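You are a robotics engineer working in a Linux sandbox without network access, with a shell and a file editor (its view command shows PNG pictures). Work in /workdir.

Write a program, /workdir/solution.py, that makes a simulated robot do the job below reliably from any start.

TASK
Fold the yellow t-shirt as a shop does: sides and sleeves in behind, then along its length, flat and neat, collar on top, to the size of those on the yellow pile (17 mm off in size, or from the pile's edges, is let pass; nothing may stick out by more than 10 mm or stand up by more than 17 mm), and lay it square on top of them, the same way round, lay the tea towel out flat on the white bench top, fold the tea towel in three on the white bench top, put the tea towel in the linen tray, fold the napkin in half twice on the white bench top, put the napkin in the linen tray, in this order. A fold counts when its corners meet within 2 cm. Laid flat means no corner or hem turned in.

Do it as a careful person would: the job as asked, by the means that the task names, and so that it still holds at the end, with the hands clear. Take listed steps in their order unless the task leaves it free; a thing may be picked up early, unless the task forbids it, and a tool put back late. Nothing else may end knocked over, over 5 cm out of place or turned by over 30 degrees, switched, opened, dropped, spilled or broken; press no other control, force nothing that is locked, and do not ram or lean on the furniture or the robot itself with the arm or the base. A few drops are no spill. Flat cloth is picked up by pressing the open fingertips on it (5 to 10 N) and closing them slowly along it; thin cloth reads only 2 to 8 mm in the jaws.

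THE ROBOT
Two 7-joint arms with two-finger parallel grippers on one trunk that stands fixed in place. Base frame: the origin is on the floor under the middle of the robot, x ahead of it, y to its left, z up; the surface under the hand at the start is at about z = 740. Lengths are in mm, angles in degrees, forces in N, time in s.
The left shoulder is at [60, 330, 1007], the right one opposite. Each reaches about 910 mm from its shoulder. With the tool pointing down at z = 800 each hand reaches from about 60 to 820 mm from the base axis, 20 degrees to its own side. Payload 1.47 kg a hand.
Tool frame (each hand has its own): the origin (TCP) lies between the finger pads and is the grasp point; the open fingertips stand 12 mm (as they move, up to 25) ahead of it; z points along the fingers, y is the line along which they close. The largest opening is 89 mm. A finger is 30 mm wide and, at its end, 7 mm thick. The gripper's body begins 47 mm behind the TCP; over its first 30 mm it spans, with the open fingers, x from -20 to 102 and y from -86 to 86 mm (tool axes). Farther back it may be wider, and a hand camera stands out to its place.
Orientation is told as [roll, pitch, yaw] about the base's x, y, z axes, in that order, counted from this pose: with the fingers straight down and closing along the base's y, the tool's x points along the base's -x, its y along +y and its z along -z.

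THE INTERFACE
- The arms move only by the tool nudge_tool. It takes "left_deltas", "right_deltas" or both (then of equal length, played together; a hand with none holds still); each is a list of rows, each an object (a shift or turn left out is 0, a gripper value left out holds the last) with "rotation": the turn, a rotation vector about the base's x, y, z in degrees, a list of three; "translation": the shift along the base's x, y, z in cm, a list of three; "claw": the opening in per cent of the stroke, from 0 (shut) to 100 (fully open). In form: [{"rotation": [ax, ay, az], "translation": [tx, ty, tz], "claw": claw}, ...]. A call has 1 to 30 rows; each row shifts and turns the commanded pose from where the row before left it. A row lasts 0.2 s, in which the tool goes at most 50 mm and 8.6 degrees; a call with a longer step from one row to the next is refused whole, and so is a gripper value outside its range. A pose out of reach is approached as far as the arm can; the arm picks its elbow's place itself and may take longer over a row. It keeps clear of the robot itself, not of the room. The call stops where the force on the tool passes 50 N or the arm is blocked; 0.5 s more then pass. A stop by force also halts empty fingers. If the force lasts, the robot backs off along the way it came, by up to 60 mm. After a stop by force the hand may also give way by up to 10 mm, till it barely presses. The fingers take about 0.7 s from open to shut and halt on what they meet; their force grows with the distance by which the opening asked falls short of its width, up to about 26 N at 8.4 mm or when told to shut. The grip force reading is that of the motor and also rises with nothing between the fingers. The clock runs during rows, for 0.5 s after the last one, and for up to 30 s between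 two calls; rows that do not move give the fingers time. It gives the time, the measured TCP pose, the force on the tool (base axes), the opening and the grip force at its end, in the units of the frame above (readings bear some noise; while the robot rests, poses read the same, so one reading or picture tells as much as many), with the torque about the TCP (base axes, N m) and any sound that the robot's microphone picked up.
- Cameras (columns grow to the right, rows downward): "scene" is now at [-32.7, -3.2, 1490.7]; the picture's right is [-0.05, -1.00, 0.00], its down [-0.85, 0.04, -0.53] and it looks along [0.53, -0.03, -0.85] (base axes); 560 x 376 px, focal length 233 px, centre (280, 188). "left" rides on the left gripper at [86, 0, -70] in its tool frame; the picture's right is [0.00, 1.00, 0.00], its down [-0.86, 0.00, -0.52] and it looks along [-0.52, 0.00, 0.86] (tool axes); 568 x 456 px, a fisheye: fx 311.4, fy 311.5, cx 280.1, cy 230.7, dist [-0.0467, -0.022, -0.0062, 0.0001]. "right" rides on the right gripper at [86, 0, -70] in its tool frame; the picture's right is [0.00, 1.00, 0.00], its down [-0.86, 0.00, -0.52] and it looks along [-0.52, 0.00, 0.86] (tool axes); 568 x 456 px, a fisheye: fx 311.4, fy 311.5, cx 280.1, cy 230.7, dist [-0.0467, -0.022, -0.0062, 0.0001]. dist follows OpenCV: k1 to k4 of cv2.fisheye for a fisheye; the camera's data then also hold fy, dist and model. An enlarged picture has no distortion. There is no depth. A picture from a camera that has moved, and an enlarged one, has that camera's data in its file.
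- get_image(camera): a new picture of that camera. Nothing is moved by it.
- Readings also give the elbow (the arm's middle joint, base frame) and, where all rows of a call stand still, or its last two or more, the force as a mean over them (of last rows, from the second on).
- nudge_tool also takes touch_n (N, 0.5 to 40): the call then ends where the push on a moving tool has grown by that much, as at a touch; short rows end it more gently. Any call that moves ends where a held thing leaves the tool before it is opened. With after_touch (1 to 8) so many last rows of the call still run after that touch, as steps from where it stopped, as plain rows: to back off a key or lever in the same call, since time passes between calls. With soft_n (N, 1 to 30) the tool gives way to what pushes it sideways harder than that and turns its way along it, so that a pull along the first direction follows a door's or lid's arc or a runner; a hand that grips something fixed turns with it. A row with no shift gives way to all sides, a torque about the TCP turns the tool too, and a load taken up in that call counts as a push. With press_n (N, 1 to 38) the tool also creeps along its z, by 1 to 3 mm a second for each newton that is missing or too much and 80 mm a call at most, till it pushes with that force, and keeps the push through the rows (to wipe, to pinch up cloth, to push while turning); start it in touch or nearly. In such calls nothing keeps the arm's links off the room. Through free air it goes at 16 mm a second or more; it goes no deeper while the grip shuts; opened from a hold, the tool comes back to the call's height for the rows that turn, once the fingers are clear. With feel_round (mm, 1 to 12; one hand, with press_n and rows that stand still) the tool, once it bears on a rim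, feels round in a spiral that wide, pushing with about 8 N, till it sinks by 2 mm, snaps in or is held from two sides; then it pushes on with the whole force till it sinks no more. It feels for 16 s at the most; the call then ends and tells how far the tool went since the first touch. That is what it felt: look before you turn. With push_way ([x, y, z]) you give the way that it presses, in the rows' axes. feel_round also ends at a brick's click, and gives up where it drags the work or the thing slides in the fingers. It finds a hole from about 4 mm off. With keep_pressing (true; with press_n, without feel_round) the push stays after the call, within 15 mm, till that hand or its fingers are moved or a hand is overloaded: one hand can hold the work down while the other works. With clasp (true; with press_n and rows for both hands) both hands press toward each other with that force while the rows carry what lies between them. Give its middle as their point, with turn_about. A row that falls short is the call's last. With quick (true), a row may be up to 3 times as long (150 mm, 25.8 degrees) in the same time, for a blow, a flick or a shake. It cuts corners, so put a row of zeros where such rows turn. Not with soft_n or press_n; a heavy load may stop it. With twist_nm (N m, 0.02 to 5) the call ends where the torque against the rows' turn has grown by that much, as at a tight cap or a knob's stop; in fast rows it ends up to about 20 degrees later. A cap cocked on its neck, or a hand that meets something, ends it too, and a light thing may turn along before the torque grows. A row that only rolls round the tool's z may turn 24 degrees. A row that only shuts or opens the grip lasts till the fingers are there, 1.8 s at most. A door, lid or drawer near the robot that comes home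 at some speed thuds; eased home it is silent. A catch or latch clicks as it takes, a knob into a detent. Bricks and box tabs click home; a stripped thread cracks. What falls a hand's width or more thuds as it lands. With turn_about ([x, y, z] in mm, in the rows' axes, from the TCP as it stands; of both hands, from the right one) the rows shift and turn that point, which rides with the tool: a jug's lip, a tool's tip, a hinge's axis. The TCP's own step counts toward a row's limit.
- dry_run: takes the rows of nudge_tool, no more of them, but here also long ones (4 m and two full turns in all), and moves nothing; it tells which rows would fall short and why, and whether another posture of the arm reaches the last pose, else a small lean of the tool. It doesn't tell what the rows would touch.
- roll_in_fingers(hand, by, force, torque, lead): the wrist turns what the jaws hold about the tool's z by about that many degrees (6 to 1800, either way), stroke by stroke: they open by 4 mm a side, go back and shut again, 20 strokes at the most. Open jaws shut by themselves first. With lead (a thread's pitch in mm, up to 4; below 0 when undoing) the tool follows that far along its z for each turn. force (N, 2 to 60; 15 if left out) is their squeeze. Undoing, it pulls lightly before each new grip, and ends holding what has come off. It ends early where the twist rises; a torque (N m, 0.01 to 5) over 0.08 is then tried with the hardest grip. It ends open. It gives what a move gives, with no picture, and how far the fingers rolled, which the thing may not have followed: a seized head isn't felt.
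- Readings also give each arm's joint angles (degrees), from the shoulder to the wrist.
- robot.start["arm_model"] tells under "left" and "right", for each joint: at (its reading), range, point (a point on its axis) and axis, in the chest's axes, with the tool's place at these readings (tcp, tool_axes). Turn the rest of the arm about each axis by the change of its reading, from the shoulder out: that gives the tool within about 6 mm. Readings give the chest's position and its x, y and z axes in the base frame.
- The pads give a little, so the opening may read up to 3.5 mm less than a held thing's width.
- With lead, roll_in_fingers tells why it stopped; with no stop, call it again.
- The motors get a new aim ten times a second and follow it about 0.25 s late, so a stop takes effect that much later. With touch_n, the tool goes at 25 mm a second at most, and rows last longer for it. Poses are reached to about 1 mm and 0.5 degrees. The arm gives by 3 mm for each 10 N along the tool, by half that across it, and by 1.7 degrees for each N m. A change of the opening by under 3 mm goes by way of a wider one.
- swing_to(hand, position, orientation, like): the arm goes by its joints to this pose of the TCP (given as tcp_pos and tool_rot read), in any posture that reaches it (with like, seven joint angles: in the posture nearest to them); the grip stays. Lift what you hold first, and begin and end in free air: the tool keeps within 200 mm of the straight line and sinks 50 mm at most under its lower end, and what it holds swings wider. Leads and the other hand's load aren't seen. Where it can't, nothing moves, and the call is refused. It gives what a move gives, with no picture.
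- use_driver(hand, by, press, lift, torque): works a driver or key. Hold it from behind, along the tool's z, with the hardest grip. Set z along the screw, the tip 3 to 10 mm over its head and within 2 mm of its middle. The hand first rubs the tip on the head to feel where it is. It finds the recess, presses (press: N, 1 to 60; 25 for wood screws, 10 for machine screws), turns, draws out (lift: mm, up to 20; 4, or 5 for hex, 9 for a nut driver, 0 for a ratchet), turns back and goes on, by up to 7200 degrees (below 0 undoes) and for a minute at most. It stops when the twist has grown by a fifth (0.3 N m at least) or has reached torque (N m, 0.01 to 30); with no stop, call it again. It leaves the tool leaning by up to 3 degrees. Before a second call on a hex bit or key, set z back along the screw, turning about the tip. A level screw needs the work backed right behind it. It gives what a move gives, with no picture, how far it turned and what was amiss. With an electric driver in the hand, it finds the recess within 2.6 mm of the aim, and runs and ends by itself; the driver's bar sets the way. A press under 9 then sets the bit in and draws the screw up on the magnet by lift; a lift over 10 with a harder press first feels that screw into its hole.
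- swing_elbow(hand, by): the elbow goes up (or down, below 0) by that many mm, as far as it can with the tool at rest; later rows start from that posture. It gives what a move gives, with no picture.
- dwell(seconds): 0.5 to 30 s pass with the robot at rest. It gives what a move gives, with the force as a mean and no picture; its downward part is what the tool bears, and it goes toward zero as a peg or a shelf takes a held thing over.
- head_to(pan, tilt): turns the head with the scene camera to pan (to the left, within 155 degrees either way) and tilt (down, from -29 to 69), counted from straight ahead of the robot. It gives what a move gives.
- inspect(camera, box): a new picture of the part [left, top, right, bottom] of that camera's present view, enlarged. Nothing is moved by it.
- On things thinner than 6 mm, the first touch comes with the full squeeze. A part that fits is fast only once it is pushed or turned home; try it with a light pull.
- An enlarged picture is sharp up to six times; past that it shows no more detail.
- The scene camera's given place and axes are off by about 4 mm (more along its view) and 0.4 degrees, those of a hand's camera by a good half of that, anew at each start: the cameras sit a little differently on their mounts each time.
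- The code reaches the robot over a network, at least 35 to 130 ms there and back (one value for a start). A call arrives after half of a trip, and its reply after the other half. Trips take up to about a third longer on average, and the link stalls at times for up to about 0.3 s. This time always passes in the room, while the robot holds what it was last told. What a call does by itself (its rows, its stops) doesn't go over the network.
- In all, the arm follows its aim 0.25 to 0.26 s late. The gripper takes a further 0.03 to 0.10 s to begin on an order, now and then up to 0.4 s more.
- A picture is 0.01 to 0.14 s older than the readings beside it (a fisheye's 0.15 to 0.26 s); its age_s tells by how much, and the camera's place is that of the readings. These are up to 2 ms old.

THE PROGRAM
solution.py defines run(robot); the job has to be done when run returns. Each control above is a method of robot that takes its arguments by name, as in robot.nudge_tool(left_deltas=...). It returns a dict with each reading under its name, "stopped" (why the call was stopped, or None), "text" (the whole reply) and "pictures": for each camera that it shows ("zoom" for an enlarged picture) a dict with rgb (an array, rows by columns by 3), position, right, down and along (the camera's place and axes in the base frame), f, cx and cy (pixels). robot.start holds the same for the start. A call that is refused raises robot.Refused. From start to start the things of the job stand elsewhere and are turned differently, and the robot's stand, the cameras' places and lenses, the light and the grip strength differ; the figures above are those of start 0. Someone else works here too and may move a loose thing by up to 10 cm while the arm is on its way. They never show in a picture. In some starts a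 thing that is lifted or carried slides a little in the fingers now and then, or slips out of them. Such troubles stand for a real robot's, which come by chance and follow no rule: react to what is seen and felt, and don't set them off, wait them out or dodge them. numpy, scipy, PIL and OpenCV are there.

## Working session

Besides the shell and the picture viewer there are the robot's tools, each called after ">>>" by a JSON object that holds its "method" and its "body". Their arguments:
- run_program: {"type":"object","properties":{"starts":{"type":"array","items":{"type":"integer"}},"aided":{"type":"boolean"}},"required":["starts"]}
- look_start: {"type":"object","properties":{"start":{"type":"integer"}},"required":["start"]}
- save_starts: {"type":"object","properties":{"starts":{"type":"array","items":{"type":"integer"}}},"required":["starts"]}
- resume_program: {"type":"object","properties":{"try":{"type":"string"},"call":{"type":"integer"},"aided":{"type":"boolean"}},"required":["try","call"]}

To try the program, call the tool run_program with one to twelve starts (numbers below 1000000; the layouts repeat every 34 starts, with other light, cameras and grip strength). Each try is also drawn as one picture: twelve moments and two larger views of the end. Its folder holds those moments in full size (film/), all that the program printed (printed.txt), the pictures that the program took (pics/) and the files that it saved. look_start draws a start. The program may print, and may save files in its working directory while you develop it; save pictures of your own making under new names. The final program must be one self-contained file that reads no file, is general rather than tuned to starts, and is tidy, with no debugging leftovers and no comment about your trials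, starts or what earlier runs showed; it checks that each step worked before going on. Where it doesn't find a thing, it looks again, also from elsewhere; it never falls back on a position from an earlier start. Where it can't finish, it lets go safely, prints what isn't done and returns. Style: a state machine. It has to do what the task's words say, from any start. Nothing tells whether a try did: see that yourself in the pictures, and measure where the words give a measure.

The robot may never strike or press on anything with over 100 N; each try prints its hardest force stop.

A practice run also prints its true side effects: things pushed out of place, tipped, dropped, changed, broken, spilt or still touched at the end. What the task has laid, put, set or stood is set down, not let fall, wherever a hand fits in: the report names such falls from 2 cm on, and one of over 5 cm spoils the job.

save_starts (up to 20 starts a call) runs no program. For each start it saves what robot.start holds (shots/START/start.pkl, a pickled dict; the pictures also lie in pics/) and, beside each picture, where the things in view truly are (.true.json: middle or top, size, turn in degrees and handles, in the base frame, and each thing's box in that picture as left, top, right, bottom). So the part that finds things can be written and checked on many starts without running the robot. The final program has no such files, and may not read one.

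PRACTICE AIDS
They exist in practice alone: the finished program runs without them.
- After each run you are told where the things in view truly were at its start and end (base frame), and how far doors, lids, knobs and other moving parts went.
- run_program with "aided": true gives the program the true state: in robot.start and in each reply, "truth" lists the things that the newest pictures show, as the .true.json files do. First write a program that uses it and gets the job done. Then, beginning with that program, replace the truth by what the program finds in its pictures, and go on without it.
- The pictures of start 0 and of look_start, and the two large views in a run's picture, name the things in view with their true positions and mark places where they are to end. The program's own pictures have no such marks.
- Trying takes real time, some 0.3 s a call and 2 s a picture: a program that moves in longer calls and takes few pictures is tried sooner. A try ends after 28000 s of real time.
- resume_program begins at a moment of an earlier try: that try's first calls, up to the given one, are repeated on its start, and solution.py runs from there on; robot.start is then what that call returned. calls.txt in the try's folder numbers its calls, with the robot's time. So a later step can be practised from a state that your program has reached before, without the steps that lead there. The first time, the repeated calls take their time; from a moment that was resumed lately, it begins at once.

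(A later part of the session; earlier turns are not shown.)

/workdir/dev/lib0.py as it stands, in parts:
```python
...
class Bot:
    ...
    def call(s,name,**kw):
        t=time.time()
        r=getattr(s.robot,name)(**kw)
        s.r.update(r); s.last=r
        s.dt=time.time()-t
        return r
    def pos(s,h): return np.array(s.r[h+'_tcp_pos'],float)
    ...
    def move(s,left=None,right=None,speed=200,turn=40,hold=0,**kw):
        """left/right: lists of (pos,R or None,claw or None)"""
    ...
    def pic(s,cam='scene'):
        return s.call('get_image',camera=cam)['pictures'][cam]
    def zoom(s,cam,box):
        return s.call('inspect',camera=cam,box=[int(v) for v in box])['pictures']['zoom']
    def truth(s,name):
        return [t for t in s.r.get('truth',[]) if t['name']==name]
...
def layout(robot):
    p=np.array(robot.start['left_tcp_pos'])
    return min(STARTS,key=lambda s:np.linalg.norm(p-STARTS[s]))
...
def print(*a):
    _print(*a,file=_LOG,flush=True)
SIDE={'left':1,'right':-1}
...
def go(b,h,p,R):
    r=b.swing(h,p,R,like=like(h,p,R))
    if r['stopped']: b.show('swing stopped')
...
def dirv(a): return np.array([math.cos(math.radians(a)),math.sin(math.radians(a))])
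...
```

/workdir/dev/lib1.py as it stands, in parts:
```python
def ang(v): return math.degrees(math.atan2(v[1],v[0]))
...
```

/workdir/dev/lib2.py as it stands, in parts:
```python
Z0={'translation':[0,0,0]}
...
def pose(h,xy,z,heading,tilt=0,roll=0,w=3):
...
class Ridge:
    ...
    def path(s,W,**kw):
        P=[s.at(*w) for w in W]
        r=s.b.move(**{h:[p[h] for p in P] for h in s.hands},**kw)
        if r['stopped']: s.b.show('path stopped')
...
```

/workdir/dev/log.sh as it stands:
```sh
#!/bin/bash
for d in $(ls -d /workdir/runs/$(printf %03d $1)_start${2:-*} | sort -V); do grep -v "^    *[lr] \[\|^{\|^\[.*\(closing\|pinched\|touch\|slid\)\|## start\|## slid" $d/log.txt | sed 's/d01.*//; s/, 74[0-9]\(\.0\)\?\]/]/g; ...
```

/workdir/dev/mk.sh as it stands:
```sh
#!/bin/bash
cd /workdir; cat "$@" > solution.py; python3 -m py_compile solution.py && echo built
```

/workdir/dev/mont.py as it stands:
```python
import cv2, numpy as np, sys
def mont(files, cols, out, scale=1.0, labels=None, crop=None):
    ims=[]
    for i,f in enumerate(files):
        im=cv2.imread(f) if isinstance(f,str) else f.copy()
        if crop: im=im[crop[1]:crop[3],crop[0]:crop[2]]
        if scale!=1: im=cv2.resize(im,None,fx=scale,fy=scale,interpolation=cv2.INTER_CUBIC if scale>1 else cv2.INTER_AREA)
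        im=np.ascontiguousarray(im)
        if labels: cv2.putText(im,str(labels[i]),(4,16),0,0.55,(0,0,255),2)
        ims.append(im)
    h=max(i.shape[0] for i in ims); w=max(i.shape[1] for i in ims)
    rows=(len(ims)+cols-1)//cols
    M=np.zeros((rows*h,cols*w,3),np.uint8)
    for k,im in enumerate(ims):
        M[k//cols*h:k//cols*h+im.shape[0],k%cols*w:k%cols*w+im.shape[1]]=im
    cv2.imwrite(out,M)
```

View /workdir/view/a.png

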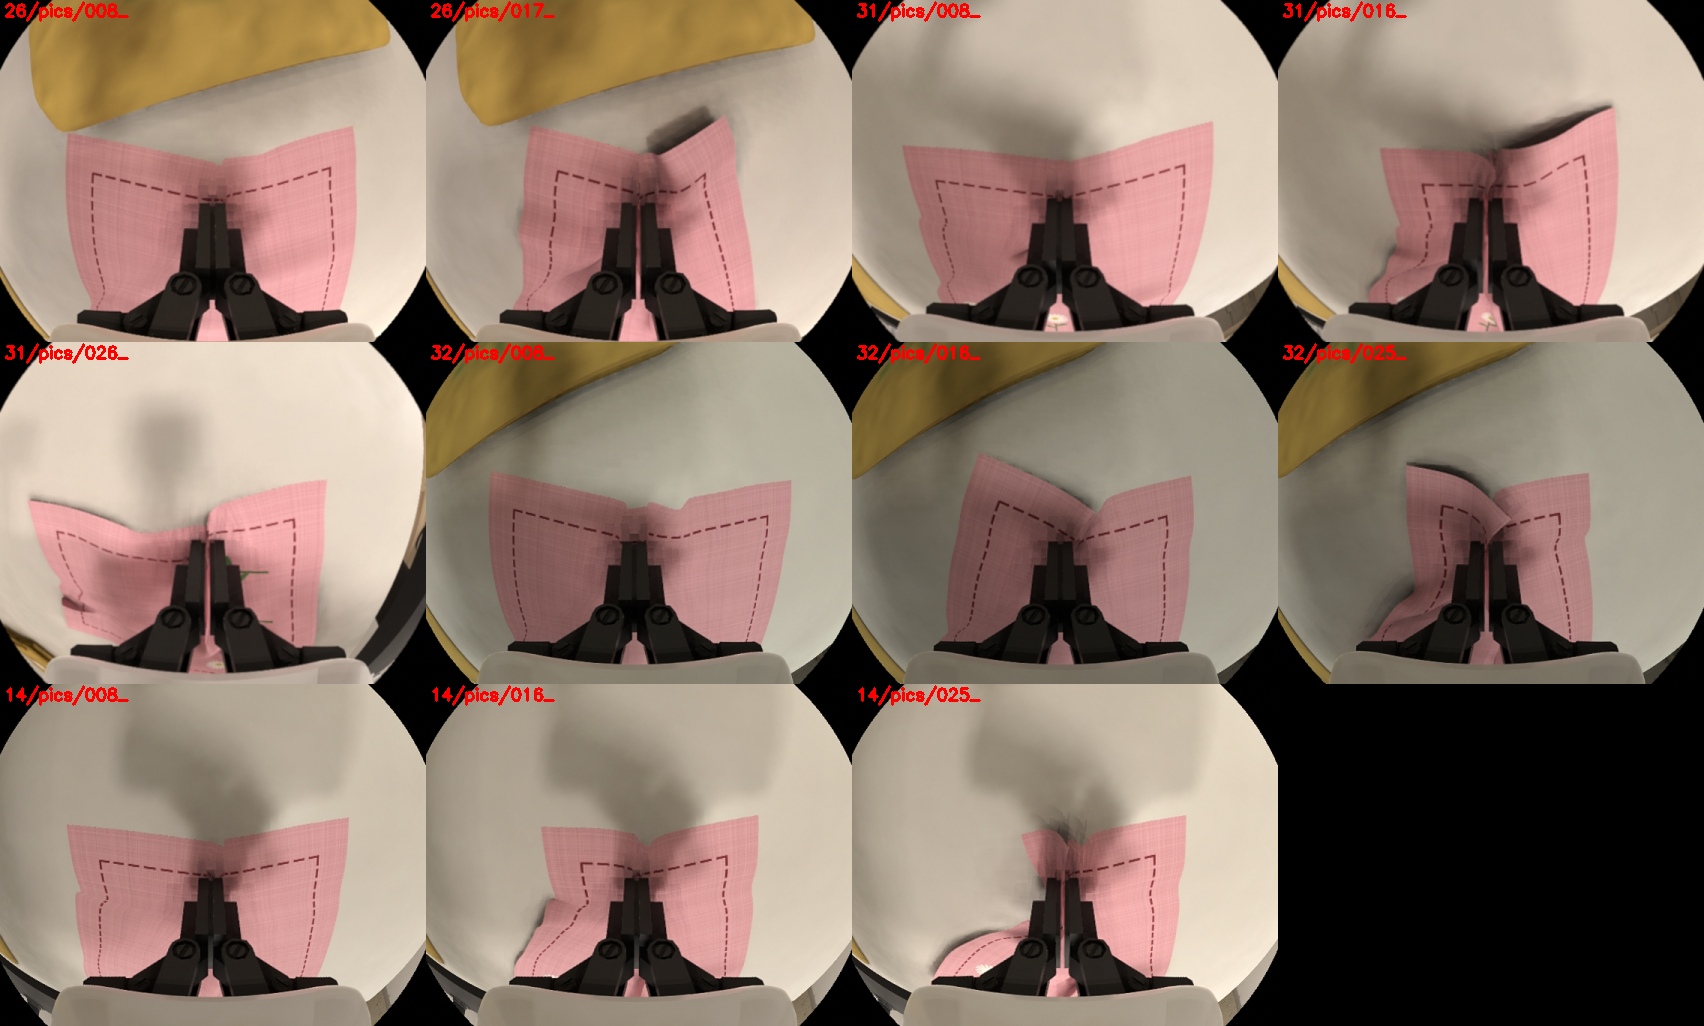

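```bash
cd /workdir; ls runs/014_start63/pics | grep png; python3 - <<'EOF'
import sys,glob; sys.path.insert(0,'dev')
from mont import mont
import cv2
F=sorted(glob.glob('runs/014_start63/pics/*zoom.png'))+sorted(glob.glob('runs/014_start44/pics/*zoom.png'))
print([cv2.imread(f).shape for f in F])
mont(F,3,'view/a.png',scale=1,labels=[f.split('start')[1][:12] for f in F])
EOF
```

```text
000_left.png
000_right.png
000_scene.png
005_scene.png
025_scene.png
034_scene.png
042_zoom.png
043_scene.png
052_scene.png
060_zoom.png
061_scene.png
068_right.png
069_scene.png
075_zoom.png
076_scene.png
[(376, 560, 3), (376, 560, 3), (376, 560, 3), (376, 560, 3), (376, 560, 3), (376, 560, 3)]
```

View /workdir/view/a.png

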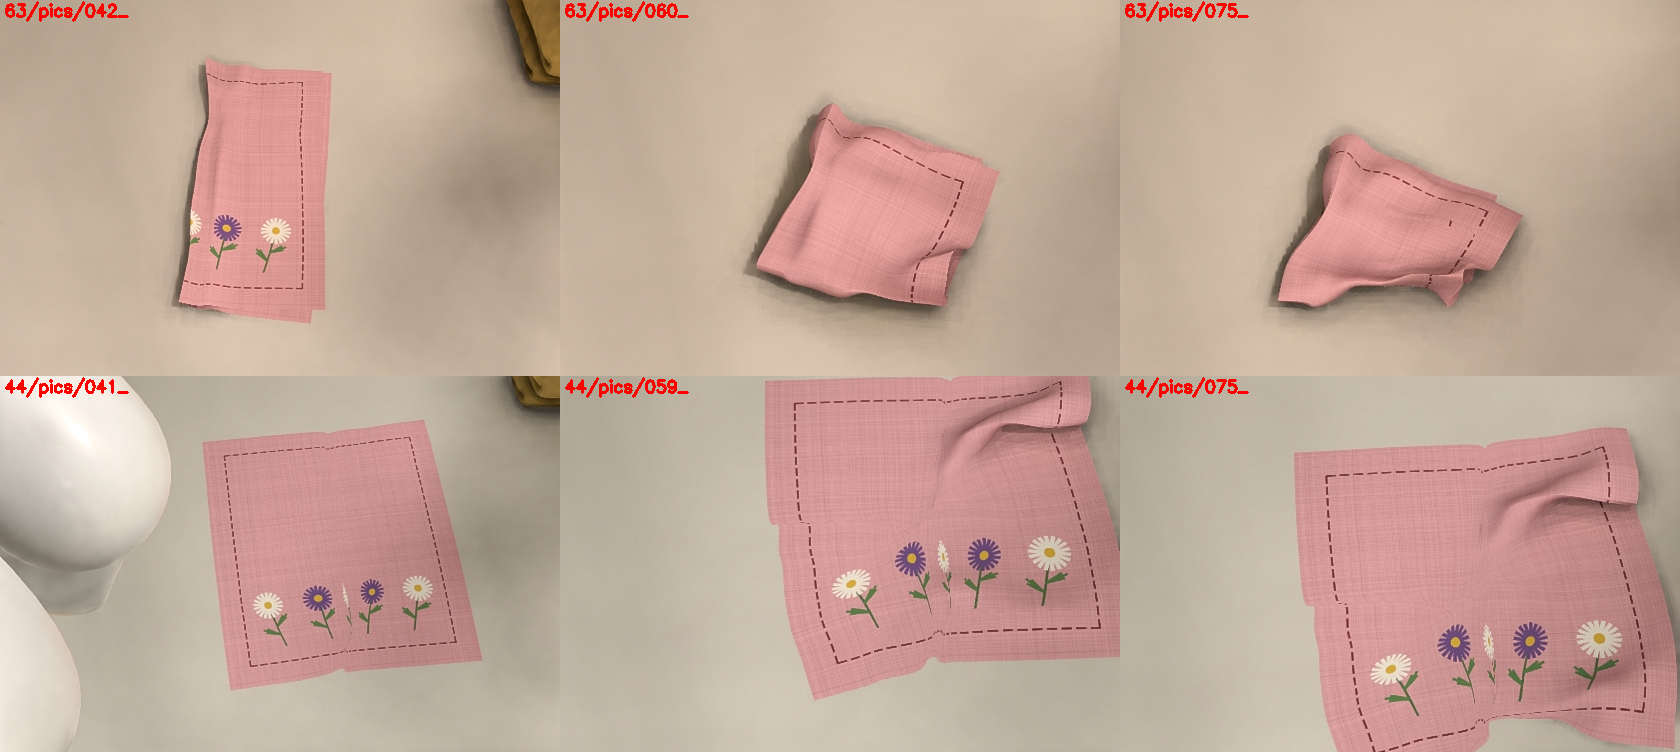

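```bash
cd /workdir; for s in 20 31 32; do cut -c1-110 runs/011_start$s/log.txt; done; grep -h "^T 0\|^T 1\|layout" runs/011_start{13,6,4,26,27,14,22,15,18}/log.txt | cut -c1-120;  grep -h "TRIAL\|layout" runs/009_start{26,27,18,22,14}/log.txt | cut -c1-100
```

```text
layout 20
56 54.0 [0.2, -1.6, 5.2] top 0 open 1.0 [256, 269, 269, 270]
48 48.2 [-0.6, -0.9, 5.4] top 0 open 1.0 [252, 268, 270, 270]
40 40.5 [-0.5, -1.0, 6.7] top 0 open 0.98 [242, 268, 271, 270]
32 32.5 [-0.1, -0.1, 7.0] top 0 open 0.96 [232, 268, 270, 270]
22 21.3 [0.8, 0.3, 5.6] top 0 open 0.92 [214, 266, 271, 270]
10 10.5 [-1.8, 0.2, 6.7] top 0 open 0.89 [194, 262, 269, 268]
22 22.2 [-0.1, 1.0, 6.2] top 0 open 0.91 [206, 265, 270, 269]
36 35.4 [-0.8, 1.2, 6.6] top 16 open 0.9 [201, 266, 269, 269]
50 49.9 [0.0, 1.4, 5.7] top 19 open 0.9 [194, 265, 270, 269]
64 64.7 [-0.4, -0.3, 5.7] top 20 open 0.89 [186, 264, 270, 269]
76 76.0 [-1.1, -0.1, 5.7] top 20 open 0.89 [189, 264, 269, 269]
up top 44 open 0.86 [175, 263, 269, 268]
layout 31
56 54.6 [0.2, -0.5, 6.5] top 0 open 1.0 [259, 268, 270, 269]
48 46.4 [-0.1, 0.0, 7.4] top 0 open 1.0 [243, 270, 270, 270]
40 38.5 [0.0, 0.1, 6.5] top 0 open 0.98 [229, 268, 270, 270]
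32 29.8 [0.4, -0.8, 3.9] top 0 open 0.95 [218, 266, 270, 269]
22 20.6 [0.3, 0.3, 5.5] top 0 open 0.93 [204, 265, 270, 269]
10 8.0 [0.0, 0.7, 6.2] top 0 open 0.89 [191, 260, 270, 269]
22 21.6 [-0.4, -0.4, 6.7] top 0 open 0.91 [200, 262, 270, 269]
36 36.5 [0.1, 0.1, 6.6] top 0 open 0.9 [199, 256, 269, 269]
50 50.5 [-1.1, -0.6, 5.6] top 1 open 0.89 [196, 254, 269, 269]
64 64.4 [-0.1, 0.5, 4.6] top 0 open 0.88 [197, 253, 270, 269]
76 76.9 [-1.7, 0.5, 6.0] top 0 open 0.88 [197, 254, 270, 269]
up top 0 open 0.88 [196, 254, 270, 269]
layout 32
56 55.5 [1.7, 0.1, 3.3] top 0 open 1.0 [261, 268, 270, 270]
48 47.7 [0.6, 0.0, 6.2] top 0 open 1.0 [249, 268, 270, 269]
40 40.1 [0.6, -0.6, 6.7] top 0 open 0.97 [239, 265, 270, 269]
32 31.6 [0.7, 0.1, 6.2] top 0 open 0.95 [231, 259, 270, 269]
22 21.2 [0.3, 0.3, 6.2] top 0 open 0.91 [223, 246, 270, 269]
10 9.5 [-0.8, -0.1, 5.6] top 8 open 0.85 [200, 247, 269, 268]
22 21.9 [0.3, -0.5, 5.7] top 5 open 0.89 [208, 255, 269, 268]
36 35.8 [-0.7, -0.1, 6.8] top 4 open 0.88 [202, 254, 269, 268]
50 50.4 [-2.2, 0.7, 7.7] top 4 open 0.87 [197, 253, 270, 268]
64 64.7 [-2.0, -0.5, 8.0] top 4 open 0.87 [196, 254, 270, 268]
76 77.1 [-2.0, -0.1, 9.3] top 4 open 0.87 [196, 254, 270, 268]
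up top 4 open 0.88 [197, 254, 270, 268]
layout 13
T 0 closed 10.1 top 24 open 0.96 [270, 270, 251, 250] | undone top 16 open 0.97 [271, 270, 255, 256] None
T 1 closed 9.9 top 24 open 0.91 [269, 265, 233, 258] | undone top 20 open 0.94 [269, 270, 240, 257] None
layout 6
T 0 closed 9.2 top 13 open 0.89 [263, 237, 244, 254] | undone top 17 open 0.87 [263, 246, 220, 256] None
T 1 closed 9.2 top 32 open 0.73 [251, 238, 179, 252] | undone top 18 open 0.87 [258, 249, 215, 256] None
layout 4
T 0 closed 9.7 top 28 open 0.86 [269, 264, 209, 263] | undone top 48 open 0.9 [269, 263, 220, 245] None
T 1 closed 10.1 top 30 open 0.82 [269, 230, 192, 268] | undone top 20 open 0.91 [270, 245, 231, 269] None
layout 26
T 0 closed 7.2 top 0 open 0.79 [261, 201, 212, 267] | undone top 0 open 0.8 [262, 213, 204, 267] None
T 1 closed 8.1 top 0 open 0.56 [232, 204, 193, 195] | undone top 0 open 0.62 [238, 215, 198, 196] None
layout 27
T 0 closed 10.4 top 0 open 0.89 [269, 250, 213, 267] | undone top 0 open 0.88 [269, 249, 211, 267] None
T 1 closed 9.6 top 0 open 0.74 [248, 211, 208, 252] | undone top 0 open 0.76 [254, 203, 215, 255] None
layout 14
T 0 closed 9.0 top 0 open 0.89 [267, 261, 203, 265] | undone top 0 open 0.88 [269, 262, 189, 264] None
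T 1 closed 8.6 top 30 open 0.77 [269, 261, 163, 228] | undone top 21 open 0.81 [268, 262, 163, 247] None
layout 22
T 0 closed 10.1 top 0 open 0.88 [265, 200, 259, 269] | undone top 0 open 0.85 [264, 188, 258, 269] None
T 1 closed 8.7 top 0 open 0.69 [229, 157, 250, 243] | undone top 0 open 0.71 [227, 173, 248, 247] None
layout 15
T 0 closed 10.4 top 0 open 0.89 [270, 269, 223, 235] | undone top 16 open 0.88 [270, 270, 223, 231] None
T 1 closed 10.1 top 23 open 0.76 [266, 223, 209, 236] | undone top 19 open 0.81 [269, 235, 221, 234] None
layout 18
T 0 closed 9.2 top 37 open 0.85 [269, 269, 231, 235] | undone top 25 open 0.98 [270, 270, 255, 259] None
T 1 closed 8.0 top 31 open 0.84 [265, 213, 246, 258] | undone top 24 open 0.9 [269, 224, 257, 264] None
layout 26
TRIAL 0 HELD w 1.6 26.2 F [-0.2, 1.1, 7.9] z 765.6 top 806.0 after 765.0 0.9 None real 58 20.3
TRIAL 1 HELD w 2.1 12.5 F [-0.3, 1.1, 4.0] z 765.8 top 806.0 after 770.0 0.78 None real 123 41.3
TRIAL 2 HELD w 1.7 25.8 F [0.7, 0.9, 3.3] z 765.6 top 801.0 after 768.0 0.76 None real 165 54.5
TRIAL 3 HELD w 1.8 25.7 F [-0.7, 0.4, 6.4] z 765.7 top 809.0 after 780.0 0.55 None real 224 70.7
TRIAL 4 HELD w 1.0 25.6 F [0.5, -0.4, 5.8] z 765.7 top 798.0 after 778.0 0.59 None real 258 82.8
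TRIAL 5 HELD w 2.2 26.0 F [0.0, 1.4, 6.0] z 765.6 top 806.0 after 777.0 0.54 None real 314 101.8
layout 27
TRIAL 0 HELD w 1.1 28.1 F [-0.4, 0.4, 6.9] z 765.7 top 785.0 after 756.0 0.86 None real 60 16.5
TRIAL 1 HELD w 1.6 28.2 F [-1.9, 0.1, 6.6] z 765.7 top 796.0 after 756.0 0.75 None real 110 31.6
TRIAL 2 HELD w 1.6 27.8 F [0.1, -0.7, 5.9] z 765.7 top 800.0 after 764.0 0.61 None real 164 46.4
TRIAL 3 HELD w 2.0 27.9 F [-0.4, 1.0, 4.2] z 765.7 top 805.0 after 768.0 0.45 None real 230 62.5
TRIAL 4 HELD w 1.5 27.7 F [-0.8, 0.5, 6.3] z 765.7 top 790.0 after 769.0 0.42 None real 295 80.3
TRIAL 5 miss w 0.0 1.1 F [-1.7, 0.8, 5.5] z 764.5 top 769.0 after 769.0 0.42 None real 335 100.5
layout 18
TRIAL 0 HELD w 1.7 27.8 F [-1.5, -0.7, 5.7] z 765.7 top 798.0 after 756.0 0.99 None real 50 17.3
TRIAL 1 HELD w 1.5 27.6 F [0.5, 0.6, 6.5] z 765.8 top 804.0 after 767.0 0.85 None real 96 31.7
TRIAL 2 HELD w 1.7 27.3 F [-1.9, 1.3, 9.4] z 765.5 top 797.0 after 756.0 0.9 None real 153 46.5
TRIAL 3 HELD w 1.8 28.1 F [-0.3, -0.4, 7.5] z 765.8 top 802.0 after 769.0 0.78 None real 203 60.2
TRIAL 4 miss w 0.0 14.5 F [-2.4, 0.6, 7.7] z 765.4 top 764.0 after 764.0 0.71 None real 262 78.7
TRIAL 5 HELD w 1.5 27.6 F [-1.6, 0.4, 5.8] z 765.6 top 804.0 after 770.0 0.61 None real 329 99.4
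layout 22
TRIAL 0 miss w 59.5 0.1 F [0.3, -1.2, 1.3] z 761.2 top 740.0 after 740.0 1.0 stopped in row 10 (righ
TRIAL 1 miss w 0.1 19.5 F [1.3, 1.7, 7.5] z 764.9 top 752.0 after 752.0 0.96 None real 83 33.7
TRIAL 2 HELD w 1.5 26.9 F [-0.4, 1.9, 6.8] z 764.8 top 791.0 after 763.0 0.88 None real 130 49.3
TRIAL 3 HELD w 1.6 27.6 F [-0.9, 0.6, 5.9] z 764.5 top 795.0 after 769.0 0.8 None real 176 65.5
TRIAL 4 HELD w 1.7 27.7 F [1.1, -1.4, 6.8] z 764.8 top 786.0 after 762.0 0.81 None real 222 82.0
TRIAL 5 HELD w 2.0 27.6 F [-0.7, 0.5, 7.9] z 764.6 top 796.0 after 770.0 0.77 None real 264 97.5
layout 14
TRIAL 0 miss w 0.0 20.5 F [-2.0, 0.3, 8.7] z 765.4 top 740.0 after 740.0 1.0 None real 43 19.3
TRIAL 1 HELD w 0.7 28.3 F [-1.5, -1.1, 7.3] z 765.5 top 782.0 after 749.0 0.96 None real 98 36.2
TRIAL 2 HELD w 1.5 27.7 F [-1.2, 1.8, 8.7] z 765.6 top 797.0 after 758.0 0.91 None real 143 51.1
TRIAL 3 HELD w 1.2 27.9 F [-0.8, -1.1, 6.1] z 765.6 top 786.0 after 757.0 0.89 None real 193 65.4
TRIAL 4 HELD w 1.8 27.7 F [-1.4, 0.3, 6.5] z 765.8 top 804.0 after 771.0 0.79 None real 249 82.8
TRIAL 5 HELD w 1.5 27.9 F [0.4, 1.1, 6.8] z 765.2 top 814.0 after 773.0 0.76 None real 291 97.3
```

```bash
cd /workdir
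cat > dev/e13.py <<'EOF'
def top(b,h):
    b.pic(h); t=b.truth('napkin')
    if not t: b.pic(); t=b.truth('napkin')
    return t[0]
def crow(a,c,step,dz=-.1):
    n=max(1,round(abs(a-c)/step)); return [{'claw':float(v)/.89,'translation':[0,0,dz/10]} for v in np.linspace(a,c,n+1)[1:]]
def attempt(b,h,c,inward,mode,d,op,force=7,upto=6,rise=0,first=False):
    p=c+dirv(inward)*d; az=ang(p-[60,330*SIDE[h]])
    hd=inward+(0 if mode=='across' else 90); hd=az+(hd-az+90)%180-90
    if first: go(b,h,*pose(h,p,60,hd,0,0,op))
    else: b.move(**{h:(*pose(h,p,40,hd,0,0,op),op/.89)},speed=240,turn=42)
    b.move(**{h:(*pose(h,p,3,hd,0,0,op),op/.89)},speed=130,hold=2)
    b.call('nudge_tool',**{h+'_deltas':[Z0]*6+crow(op,upto,8)+[{'translation':[0,0,-.01]}]},press_n=force)
    if rise: b.call('nudge_tool',**{h+'_deltas':crow(upto,4,5,rise)+[Z0,{'claw':0},Z0]})
    else: b.call('nudge_tool',**{h+'_deltas':[Z0,{'claw':0},Z0]},press_n=2.5)
    q=b.pos(h); o=np.r_[dirv(inward),0]
    r=b.move(**{h:(q+[0,0,45]+o*15,)},speed=120,hold=1); w=b.r[h+'_gripper_width']; t=top(b,h)
    b.move(**{h:([q[0],q[1],768]-o*8,)},speed=120); b.move(**{h:(None,None,40)},hold=1); b.move(**{h:(q+[0,0,40]-o*20,)},speed=200)
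    return w,t,top(b,h)
def run(robot):
    b=Bot(robot); L=layout(robot); h='right'
    b.scene=robot.start['pictures']['scene']; t=b.truth('napkin')[0]
    S=[4,6,13,14,15,18,20,26,27,31,32,22]
    V=[dict(mode='across',d=15,op=72),dict(mode='across',d=7,op=58),dict(mode='across',d=12,op=66,upto=14,rise=2.5),
       dict(mode='across',d=12,op=66,upto=26,rise=1.5),dict(mode='along',d=22,op=70),dict(mode='along',d=12,op=50)][S.index(L)%6]
    print('L',L,V)
    try:
      for n,k in enumerate([3,2,1,3,2,1]):
        c=np.array(t['own_corners'])[:,:2]; m=c.mean(0)
        w,u,t=attempt(b,h,c[k],ang(m-c[k]),first=n==0,**V)
        c=np.array(t['own_corners'])[:,:2]
        print('  ',k,'HELD' if u['top_z']>775 else 'miss',w,'z',u['own_corners'][k][2]-740,'after z',t['own_corners'][k][2]-740,'top',t['top_z']-740,'diag',round(np.linalg.norm(c[k]-c[(k+2)%4])))
    except Exception as e: print('EXC',repr(e)[:200])
EOF
dev/mk.sh dev/lib0.py dev/lib1.py dev/lib2.py dev/e13.py
```

```text
built
```

>>> {"method": "run_program", "body": {"starts": [4,6,13,14,15,18,20,22,26,27,31,32], "aided": true}}

```text
start 4: the program did not end by itself; ended at 52 s after 34 calls; force stops 0; side effects: the physics blew up; picture: runs/016_start4/film.png
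truly, at the start (base frame, mm): yellow t-shirt middle [506.0, -30.0, 742.0], its own corners (two of the hem, then the upper outer ends) [[275.0, 137.0, 742.0], [275.0, -196.0, 742.0], [621.0, -282.0, 743.0], [621.0, 223.0, 743.0]], the middle of its top edge [709.0, -30.0, 742.0], 100% lying open; tea towel middle [407.0, 333.0, 758.0], its own corners [[350.0, 400.0, 741.0], [437.0, 468.0, 752.0], [457.0, 217.0, 741.0], [330.0, 205.0, 741.0]], 28% lying open; white bench top top [615.0, -30.0, 740.0], turned 90.0 degrees; tray top [683.0, 450.0, 745.0], turned -74.0 degrees; napkin middle [413.0, -451.0, 740.0], its own corners [[283.0, -311.0, 740.0], [273.0, -581.0, 740.0], [543.0, -591.0, 740.0], [553.0, -321.0, 740.0]], 100% lying open; folded yellow t-shirt middle [828.0, -337.0, 771.0], turned -99.0 degrees; folded yellow t-shirt middle [834.0, -332.0, 750.0], turned -101.0 degrees

start 6: the program did not end by itself; ended at 8 s after 3 calls; force stops 0; side effects: the physics blew up; ew tray was pushed out of place; ew tee is still touched; pressed on wally+ with the arm or base; pressed on show rail with the arm or base; pressed on table with the arm or base; picture: runs/016_start6/film.png
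truly, at the start (base frame, mm): yellow t-shirt middle [506.0, -30.0, 742.0], its own corners (two of the hem, then the upper outer ends) [[275.0, 137.0, 742.0], [275.0, -196.0, 742.0], [621.0, -282.0, 743.0], [621.0, 223.0, 743.0]], the middle of its top edge [709.0, -30.0, 742.0], 100% lying open; tea towel middle [407.0, 333.0, 758.0], its own corners [[350.0, 400.0, 741.0], [437.0, 468.0, 752.0], [457.0, 217.0, 741.0], [330.0, 205.0, 741.0]], 28% lying open; white bench top top [615.0, -30.0, 740.0], turned 90.0 degrees; tray top [765.0, 442.0, 745.0], turned 61.0 degrees; napkin middle [425.0, -462.0, 740.0], its own corners [[277.0, -341.0, 740.0], [305.0, -610.0, 740.0], [573.0, -582.0, 740.0], [546.0, -314.0, 740.0]], 100% lying open

start 13: the program did not end by itself; ended at 11 s after 8 calls; force stops 0; side effects: the physics blew up; ew napkin is still touched; pressed on wally+ with the arm or base; pressed on show rail with the arm or base; pressed on table with the arm or base; picture: runs/016_start13/film.png
truly, at the start (base frame, mm): yellow t-shirt middle [506.0, -30.0, 742.0], its own corners (two of the hem, then the upper outer ends) [[275.0, 137.0, 742.0], [275.0, -196.0, 742.0], [621.0, -282.0, 743.0], [621.0, 222.0, 743.0]], the middle of its top edge [709.0, -30.0, 742.0], 100% lying open; tea towel middle [407.0, 333.0, 758.0], its own corners [[350.0, 400.0, 741.0], [438.0, 468.0, 752.0], [457.0, 217.0, 741.0], [330.0, 205.0, 741.0]], 28% lying open; white bench top top [615.0, -30.0, 740.0], turned 90.0 degrees; tray top [708.0, 449.0, 745.0], turned -87.0 degrees; napkin middle [435.0, -479.0, 740.0], its own corners [[286.0, -359.0, 740.0], [315.0, -628.0, 740.0], [584.0, -599.0, 740.0], [555.0, -330.0, 740.0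]], 100% lying open

start 14: the program ran to its end; ended at 101 s after 60 calls; force stops 0; side effects: none; picture: runs/016_start14/film.png
truly, at the start (base frame, mm): yellow t-shirt middle [506.0, -30.0, 742.0], its own corners (two of the hem, then the upper outer ends) [[275.0, 137.0, 742.0], [275.0, -196.0, 742.0], [621.0, -282.0, 743.0], [621.0, 222.0, 743.0]], the middle of its top edge [709.0, -30.0, 742.0], 100% lying open; tea towel middle [407.0, 333.0, 758.0], its own corners [[350.0, 400.0, 741.0], [438.0, 468.0, 752.0], [457.0, 217.0, 741.0], [330.0, 205.0, 741.0]], 28% lying open; white bench top top [615.0, -30.0, 740.0], turned 90.0 degrees; tray top [725.0, 579.0, 745.0], turned -38.0 degrees; napkin middle [396.0, -478.0, 740.0], its own corners [[242.0, -366.0, 740.0], [284.0, -632.0, 740.0], [550.0, -590.0, 740.0], [508.0, -324.0, 740.0]], 100% lying open
truly, at the end (base frame, mm): yellow t-shirt middle [506.0, -30.0, 742.0], its own corners (two of the hem, then the upper outer ends) [[275.0, 137.0, 742.0], [275.0, -196.0, 742.0], [621.0, -282.0, 743.0], [621.0, 222.0, 743.0]], the middle of its top edge [709.0, -30.0, 742.0], 100% lying open; tea towel middle [407.0, 333.0, 758.0], its own corners [[350.0, 400.0, 741.0], [438.0, 468.0, 752.0], [457.0, 217.0, 741.0], [330.0, 205.0, 741.0]], 28% lying open; white bench top top [615.0, -30.0, 740.0], turned 90.0 degrees; tray top [725.0, 579.0, 745.0], turned -38.0 degrees; napkin middle [424.0, -481.0, 746.0], its own corners [[265.0, -382.0, 755.0], [349.0, -617.0, 778.0], [569.0, -576.0, 756.0], [509.0, -366.0, 746.0]], 84% lying open

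start 15: the program ran to its end; ended at 93 s after 60 calls; force stops 0; side effects: none; picture: runs/016_start15/film.png
truly, at the start (base frame, mm): yellow t-shirt middle [456.0, 20.0, 742.0], its own corners (two of the hem, then the upper outer ends) [[225.0, 187.0, 742.0], [225.0, -146.0, 742.0], [571.0, -232.0, 743.0], [571.0, 272.0, 743.0]], the middle of its top edge [659.0, 20.0, 742.0], 100% lying open; tea towel middle [357.0, 383.0, 758.0], its own corners [[300.0, 450.0, 741.0], [388.0, 518.0, 752.0], [407.0, 267.0, 741.0], [280.0, 255.0, 741.0]], 28% lying open; white bench top top [565.0, 20.0, 740.0], turned 90.0 degrees; tray top [649.0, 594.0, 745.0], turned -178.0 degrees; napkin middle [399.0, -421.0, 740.0], its own corners [[250.0, -301.0, 740.0], [279.0, -570.0, 740.0], [548.0, -541.0, 740.0], [519.0, -272.0, 740.0]], 100% lying open; linen tray middle [649.0, 594.0, 755.0], turned -178.0 degrees
truly, at the end (base frame, mm): yellow t-shirt middle [456.0, 20.0, 742.0], its own corners (two of the hem, then the upper outer ends) [[225.0, 187.0, 742.0], [225.0, -146.0, 742.0], [571.0, -232.0, 743.0], [571.0, 272.0, 743.0]], the middle of its top edge [659.0, 20.0, 742.0], 100% lying open; tea towel middle [357.0, 383.0, 758.0], its own corners [[300.0, 450.0, 741.0], [388.0, 518.0, 752.0], [407.0, 267.0, 741.0], [280.0, 255.0, 741.0]], 28% lying open; white bench top top [565.0, 20.0, 740.0], turned 90.0 degrees; tray top [649.0, 594.0, 745.0], turned -178.0 degrees; napkin middle [472.0, -468.0, 744.0], its own corners [[329.0, -357.0, 740.0], [412.0, -547.0, 740.0], [546.0, -529.0, 740.0], [540.0, -388.0, 740.0]], 67% lying open; linen tray middle [649.0, 594.0, 755.0], turned -178.0 degrees; folded yellow t-shirt middle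 [772.0, -306.0, 771.0], turned -62.0 degrees; folded yellow t-shirt middle [774.0, -298.0, 750.0], turned -65.0 degrees

start 18: the program ran to its end; ended at 91 s after 60 calls; force stops 0; side effects: none; picture: runs/016_start18/film.png
truly, at the start (base frame, mm): yellow t-shirt middle [456.0, 70.0, 742.0], its own corners (two of the hem, then the upper outer ends) [[224.0, 237.0, 742.0], [225.0, -96.0, 742.0], [571.0, -182.0, 743.0], [571.0, 323.0, 743.0]], the middle of its top edge [659.0, 70.0, 742.0], 100% lying open; tea towel middle [357.0, 433.0, 758.0], its own corners [[300.0, 500.0, 741.0], [387.0, 568.0, 752.0], [407.0, 317.0, 741.0], [280.0, 305.0, 741.0]], 28% lying open; white bench top top [565.0, 70.0, 740.0], turned 90.0 degrees; tray top [827.0, 401.0, 745.0], turned 88.0 degrees; napkin middle [399.0, -359.0, 740.0], its own corners [[246.0, -245.0, 740.0], [285.0, -512.0, 740.0], [552.0, -473.0, 740.0], [513.0, -206.0, 740.0]], 100% lying open
truly, at the end (base frame, mm): yellow t-shirt middle [456.0, 70.0, 742.0], its own corners (two of the hem, then the upper outer ends) [[224.0, 237.0, 742.0], [225.0, -96.0, 742.0], [571.0, -182.0, 743.0], [571.0, 323.0, 743.0]], the middle of its top edge [659.0, 70.0, 742.0], 100% lying open; tea towel middle [357.0, 433.0, 758.0], its own corners [[300.0, 500.0, 741.0], [387.0, 568.0, 752.0], [407.0, 317.0, 741.0], [280.0, 305.0, 741.0]], 28% lying open; white bench top top [565.0, 70.0, 740.0], turned 90.0 degrees; tray top [827.0, 401.0, 745.0], turned 88.0 degrees; napkin middle [449.0, -392.0, 742.0], its own corners [[295.0, -284.0, 740.0], [367.0, -502.0, 746.0], [550.0, -466.0, 747.0], [534.0, -273.0, 740.0]], 89% lying open

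start 20: the program ran to its end; ended at 105 s after 60 calls; force stops 1, the hardest at 50 N; side effects: none; picture: runs/016_start20/film.png
truly, at the start (base frame, mm): yellow t-shirt middle [506.0, 20.0, 742.0], its own corners (two of the hem, then the upper outer ends) [[274.0, 187.0, 742.0], [275.0, -146.0, 742.0], [621.0, -232.0, 743.0], [621.0, 273.0, 743.0]], the middle of its top edge [709.0, 20.0, 742.0], 100% lying open; tea towel middle [407.0, 383.0, 758.0], its own corners [[350.0, 450.0, 741.0], [437.0, 518.0, 752.0], [457.0, 267.0, 741.0], [330.0, 255.0, 741.0]], 28% lying open; white bench top top [615.0, 20.0, 740.0], turned 90.0 degrees; tray top [659.0, 493.0, 745.0], turned 97.0 degrees; napkin middle [456.0, -398.0, 740.0], its own corners [[331.0, -254.0, 740.0], [312.0, -523.0, 740.0], [581.0, -542.0, 740.0], [600.0, -273.0, 740.0]], 100% lying open
truly, at the end (base frame, mm): yellow t-shirt middle [506.0, 20.0, 742.0], its own corners (two of the hem, then the upper outer ends) [[274.0, 187.0, 742.0], [275.0, -146.0, 742.0], [621.0, -232.0, 743.0], [621.0, 273.0, 743.0]], the middle of its top edge [709.0, 20.0, 742.0], 100% lying open; tea towel middle [407.0, 383.0, 758.0], its own corners [[350.0, 450.0, 741.0], [437.0, 518.0, 752.0], [457.0, 267.0, 741.0], [330.0, 255.0, 741.0]], 28% lying open; white bench top top [615.0, 20.0, 740.0], turned 90.0 degrees; tray top [659.0, 493.0, 745.0], turned 97.0 degrees; napkin middle [459.0, -421.0, 747.0], its own corners [[327.0, -304.0, 740.0], [382.0, -515.0, 776.0], [567.0, -554.0, 742.0], [561.0, -301.0, 740.0]], 72% lying open

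start 22: the program ran to its end; ended at 90 s after 60 calls; force stops 0; side effects: none; picture: runs/016_start22/film.png
truly, at the start (base frame, mm): yellow t-shirt middle [456.0, -80.0, 742.0], its own corners (two of the hem, then the upper outer ends) [[225.0, 87.0, 742.0], [225.0, -246.0, 742.0], [571.0, -332.0, 743.0], [571.0, 173.0, 743.0]], the middle of its top edge [659.0, -80.0, 742.0], 100% lying open; tea towel middle [357.0, 283.0, 758.0], its own corners [[300.0, 350.0, 741.0], [387.0, 418.0, 752.0], [407.0, 167.0, 741.0], [280.0, 155.0, 741.0]], 28% lying open; white bench top top [565.0, -80.0, 740.0], turned 90.0 degrees; tray top [706.0, 478.0, 745.0], turned 80.0 degrees; napkin middle [379.0, -545.0, 740.0], its own corners [[278.0, -383.0, 740.0], [218.0, -646.0, 740.0], [481.0, -707.0, 740.0], [541.0, -443.0, 740.0]], 100% lying open
truly, at the end (base frame, mm): yellow t-shirt middle [456.0, -80.0, 742.0], its own corners (two of the hem, then the upper outer ends) [[225.0, 87.0, 742.0], [225.0, -246.0, 742.0], [571.0, -332.0, 743.0], [571.0, 173.0, 743.0]], the middle of its top edge [659.0, -80.0, 742.0], 100% lying open; tea towel middle [357.0, 283.0, 758.0], its own corners [[300.0, 350.0, 741.0], [387.0, 418.0, 752.0], [407.0, 167.0, 741.0], [280.0, 155.0, 741.0]], 28% lying open; white bench top top [565.0, -80.0, 740.0], turned 90.0 degrees; tray top [706.0, 478.0, 745.0], turned 80.0 degrees; napkin middle [415.0, -597.0, 741.0], its own corners [[309.0, -442.0, 740.0], [297.0, -676.0, 744.0], [488.0, -707.0, 740.0], [534.0, -518.0, 740.0]], 90% lying open

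start 26: the program ran to its end; ended at 90 s after 60 calls; force stops 0; side effects: none; picture: runs/016_start26/film.png
truly, at the start (base frame, mm): yellow t-shirt middle [506.0, 20.0, 742.0], its own corners (two of the hem, then the upper outer ends) [[274.0, 187.0, 742.0], [275.0, -146.0, 742.0], [621.0, -232.0, 743.0], [621.0, 273.0, 743.0]], the middle of its top edge [709.0, 20.0, 742.0], 100% lying open; tea towel middle [407.0, 383.0, 758.0], its own corners [[350.0, 450.0, 741.0], [437.0, 518.0, 752.0], [457.0, 267.0, 741.0], [330.0, 255.0, 741.0]], 28% lying open; white bench top top [615.0, 20.0, 740.0], turned 90.0 degrees; tray top [775.0, 597.0, 745.0], turned -149.0 degrees; napkin middle [414.0, -415.0, 740.0], its own corners [[288.0, -271.0, 740.0], [271.0, -541.0, 740.0], [540.0, -558.0, 740.0], [558.0, -289.0, 740.0]], 100% lying open
truly, at the end (base frame, mm): yellow t-shirt middle [506.0, 20.0, 742.0], its own corners (two of the hem, then the upper outer ends) [[274.0, 187.0, 742.0], [275.0, -146.0, 742.0], [621.0, -232.0, 743.0], [621.0, 273.0, 743.0]], the middle of its top edge [709.0, 20.0, 742.0], 100% lying open; tea towel middle [407.0, 383.0, 758.0], its own corners [[350.0, 450.0, 741.0], [437.0, 518.0, 752.0], [457.0, 267.0, 741.0], [330.0, 255.0, 741.0]], 28% lying open; white bench top top [615.0, 20.0, 740.0], turned 90.0 degrees; tray top [775.0, 597.0, 745.0], turned -149.0 degrees; napkin middle [413.0, -421.0, 747.0], its own corners [[277.0, -301.0, 740.0], [304.0, -536.0, 741.0], [542.0, -534.0, 750.0], [524.0, -304.0, 740.0]], 82% lying open; folded yellow t-shirt middle [696.0, -411.0, 771.0], turned -75.0 degrees; folded yellow t-shirt middle [700.0, -404.0, 750.0], turned -78.0 degrees

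start 27: the program ran to its end; ended at 91 s after 60 calls; force stops 0; side effects: none; picture: runs/016_start27/film.png
truly, at the start (base frame, mm): yellow t-shirt middle [506.0, -80.0, 742.0], its own corners (two of the hem, then the upper outer ends) [[275.0, 87.0, 742.0], [275.0, -246.0, 742.0], [621.0, -332.0, 743.0], [621.0, 173.0, 743.0]], the middle of its top edge [709.0, -80.0, 742.0], 100% lying open; tea towel middle [407.0, 283.0, 758.0], its own corners [[350.0, 350.0, 741.0], [437.0, 418.0, 752.0], [457.0, 167.0, 741.0], [330.0, 155.0, 741.0]], 28% lying open; white bench top top [615.0, -80.0, 740.0], turned 90.0 degrees; tray top [727.0, 438.0, 745.0], turned 24.0 degrees; napkin middle [391.0, -523.0, 740.0], its own corners [[263.0, -381.0, 740.0], [249.0, -651.0, 740.0], [519.0, -665.0, 740.0], [533.0, -395.0, 740.0]], 100% lying open
truly, at the end (base frame, mm): yellow t-shirt middle [506.0, -80.0, 742.0], its own corners (two of the hem, then the upper outer ends) [[275.0, 87.0, 742.0], [275.0, -246.0, 742.0], [621.0, -332.0, 743.0], [621.0, 173.0, 743.0]], the middle of its top edge [709.0, -80.0, 742.0], 100% lying open; tea towel middle [407.0, 283.0, 758.0], its own corners [[350.0, 350.0, 741.0], [437.0, 418.0, 752.0], [457.0, 167.0, 741.0], [330.0, 155.0, 741.0]], 28% lying open; white bench top top [615.0, -80.0, 740.0], turned 90.0 degrees; napkin middle [403.0, -533.0, 745.0], its own corners [[278.0, -399.0, 740.0], [287.0, -648.0, 742.0], [521.0, -660.0, 741.0], [525.0, -420.0, 740.0]], 85% lying open

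start 31: the program ran to its end; ended at 94 s after 60 calls; force stops 0; side effects: none; picture: runs/016_start31/film.png
truly, at the start (base frame, mm): yellow t-shirt middle [556.0, 70.0, 742.0], its own corners (two of the hem, then the upper outer ends) [[324.0, 237.0, 742.0], [325.0, -96.0, 742.0], [671.0, -182.0, 743.0], [671.0, 323.0, 743.0]], the middle of its top edge [759.0, 70.0, 742.0], 100% lying open; tea towel middle [457.0, 433.0, 758.0], its own corners [[400.0, 500.0, 741.0], [487.0, 568.0, 752.0], [507.0, 317.0, 741.0], [380.0, 305.0, 741.0]], 28% lying open; white bench top top [665.0, 70.0, 740.0], turned 90.0 degrees; tray top [713.0, 528.0, 745.0], turned -99.0 degrees; napkin middle [474.0, -366.0, 740.0], its own corners [[374.0, -203.0, 740.0], [311.0, -466.0, 740.0], [574.0, -529.0, 740.0], [637.0, -266.0, 740.0]], 100% lying open; linen tray middle [713.0, 528.0, 755.0], turned -99.0 degrees
truly, at the end (base frame, mm): yellow t-shirt middle [556.0, 70.0, 742.0], its own corners (two of the hem, then the upper outer ends) [[324.0, 237.0, 742.0], [325.0, -96.0, 742.0], [671.0, -182.0, 743.0], [671.0, 323.0, 743.0]], the middle of its top edge [759.0, 70.0, 742.0], 100% lying open; tea towel middle [457.0, 433.0, 758.0], its own corners [[400.0, 500.0, 741.0], [487.0, 568.0, 752.0], [507.0, 317.0, 741.0], [380.0, 305.0, 741.0]], 28% lying open; white bench top top [665.0, 70.0, 740.0], turned 90.0 degrees; tray top [713.0, 528.0, 745.0], turned -99.0 degrees; napkin middle [481.0, -394.0, 745.0], its own corners [[384.0, -239.0, 740.0], [341.0, -488.0, 740.0], [572.0, -543.0, 750.0], [618.0, -301.0, 743.0]], 84% lying open; linen tray middle [713.0, 528.0, 755.0], turned -99.0 degrees

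start 32: the program ran to its end; ended at 92 s after 60 calls; force stops 0; side effects: none; picture: runs/016_start32/film.png
truly, at the start (base frame, mm): yellow t-shirt middle [506.0, 70.0, 742.0], its own corners (two of the hem, then the upper outer ends) [[275.0, 237.0, 742.0], [275.0, -96.0, 742.0], [621.0, -182.0, 743.0], [621.0, 322.0, 743.0]], the middle of its top edge [709.0, 70.0, 742.0], 100% lying open; tea towel middle [407.0, 433.0, 758.0], its own corners [[350.0, 500.0, 741.0], [438.0, 568.0, 752.0], [457.0, 317.0, 741.0], [330.0, 305.0, 741.0]], 28% lying open; white bench top top [615.0, 70.0, 740.0], turned 90.0 degrees; tray top [766.0, 603.0, 745.0], turned 135.0 degrees; napkin middle [422.0, -372.0, 740.0], its own corners [[322.0, -210.0, 740.0], [260.0, -472.0, 740.0], [522.0, -534.0, 740.0], [584.0, -272.0, 740.0]], 100% lying open
truly, at the end (base frame, mm): yellow t-shirt middle [506.0, 70.0, 742.0], its own corners (two of the hem, then the upper outer ends) [[275.0, 237.0, 742.0], [275.0, -96.0, 742.0], [621.0, -182.0, 743.0], [621.0, 322.0, 743.0]], the middle of its top edge [709.0, 70.0, 742.0], 100% lying open; tea towel middle [407.0, 433.0, 758.0], its own corners [[350.0, 500.0, 741.0], [438.0, 568.0, 752.0], [457.0, 317.0, 741.0], [330.0, 305.0, 741.0]], 28% lying open; white bench top top [615.0, 70.0, 740.0], turned 90.0 degrees; tray top [766.0, 603.0, 745.0], turned 135.0 degrees; napkin middle [479.0, -448.0, 744.0], its own corners [[375.0, -299.0, 740.0], [404.0, -501.0, 740.0], [522.0, -519.0, 747.0], [564.0, -393.0, 740.0]], 67% lying open; folded yellow t-shirt middle [722.0, -355.0, 771.0], turned -82.0 degrees; folded yellow t-shirt middle [726.0, -348.0, 750.0], turned -85.0 degrees
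```

```bash
cd /workdir; dev/log.sh 16
```

```text
L 4 {'mode': 'across','d': 15,'op': 72}
   3 miss 0.2 z 0 after z 0 top 11 diag 356
   2 HELD 1.6 z 47 after z 4 top 18 diag 368
   1 HELD 1.6 z 40 after z 1 top 20 diag 334
L 6 {'mode': 'across','d': 7,'op': 58}
L 13 {'mode': 'across','d': 12,'op': 66,'upto': 14,'rise': 2.5}
L 14 {'mode': 'across','d': 12,'op': 66,'upto': 26,'rise': 1.5}
   3 HELD 1.6 z 48 after z 0 top 17 diag 362
   2 HELD 1.7 z 56 after z 9 top 15 diag 371
   1 miss 0 z 0 after z 0 top 15 diag 349
   3 HELD 1.3 z 50 after z 6 top 25 diag 316
   2 HELD 1.6 z 57 after z 15 top 24 diag 364
   1 HELD 1.2 z 74 after z 38 top 38 diag 298
L 15 {'mode': 'along','d': 22,'op': 70}
   3 HELD 1.8 z 43 after z 0 top 13 diag 334
   2 HELD 1.8 z 43 after z 0 top 15 diag 325
   1 HELD 2.1 z 41 after z 0 top 15 diag 285
   3 HELD 2 z 44 after z 0 top 28 diag 245
   2 HELD 1.8 z 45 after z 0 top 24 diag 273
   1 HELD 1.9 z 44 after z 0 top 22 diag 204
L 18 {'mode': 'along','d': 12,'op': 50}
   3 miss 0.2 z 0 after z 0 top 0 diag 358
   2 miss 0 z 3 after z 3 top 3 diag 346
   1 HELD 1.6 z 43 after z 0 top 14 diag 329
   3 HELD 1.5 z 39 after z 0 top 16 diag 313
   2 HELD 0.8 z 46 after z 7 top 18 diag 313
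   1 HELD 1.6 z 48 after z 6 top 19 diag 283
L 20 {'mode': 'across','d': 15,'op': 72}
   3 miss 0 z 0 after z 0 top 13 diag 359
   2 HELD 1.5 z 52 after z 7 top 21 diag 372
   1 miss 1.6 z 23 after z 14 top 22 diag 320
   3 HELD 1.5 z 43 after z 0 top 25 diag 313
   2 HELD 1.5 z 54 after z 8 top 22 diag 363
   1 HELD 1.6 z 87 after z 36 top 36 diag 279
L 22 {'mode': 'along','d': 12,'op': 50}
   3 HELD 1.5 z 41 after z 0 top 10 diag 355
   2 miss 0 z 0 after z 0 top 10 diag 349
   1 HELD 1.6 z 44 after z 0 top 13 diag 326
   3 HELD 1.6 z 42 after z 0 top 11 diag 311
   2 miss 0.1 z 0 after z 0 top 12 diag 320
   1 HELD 1.8 z 45 after z 4 top 17 diag 285
L 26 {'mode': 'across','d': 7,'op': 58}
   3 miss 0 z 3 after z 3 top 12 diag 359
   2 miss 0.2 z 0 after z 0 top 13 diag 370
   1 miss 0.1 z 4 after z 4 top 15 diag 335
   3 HELD 1.5 z 45 after z 0 top 21 diag 332
   2 miss 0.1 z 5 after z 5 top 21 diag 362
   1 HELD 1.8 z 45 after z 1 top 30 diag 320
L 27 {'mode': 'across','d': 12,'op': 66,'upto': 14,'rise': 2.5}
   3 HELD 1.5 z 43 after z 0 top 16 diag 360
   2 HELD 1.7 z 47 after z 1 top 20 diag 365
   1 HELD 1.7 z 47 after z 2 top 20 diag 337
   3 HELD 1.7 z 47 after z 0 top 21 diag 335
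   2 HELD 1.7 z 42 after z 4 top 22 diag 360
   1 HELD 1.5 z 48 after z 2 top 22 diag 330
L 31 {'mode': 'across','d': 12,'op': 66,'upto': 26,'rise': 1.5}
   3 miss 0 z 0 after z 0 top 0 diag 361
   2 HELD 1.5 z 62 after z 14 top 17 diag 367
   1 HELD 1.5 z 44 after z 1 top 25 diag 339
   3 miss 0.1 z 13 after z 4 top 24 diag 338
   2 HELD 2.1 z 60 after z 10 top 25 diag 360
   1 HELD 1.4 z 49 after z 0 top 24 diag 334
L 32 {'mode': 'along','d': 22,'op': 70}
   3 HELD 1.8 z 40 after z 0 top 10 diag 336
   2 HELD 1.5 z 42 after z 5 top 14 diag 322
   1 miss 0.3 z 0 after z 0 top 11 diag 295
   3 HELD 2 z 46 after z 4 top 23 diag 251
   2 HELD 2.2 z 50 after z 7 top 30 diag 265
   1 HELD 2 z 34 after z 0 top 27 diag 193
```

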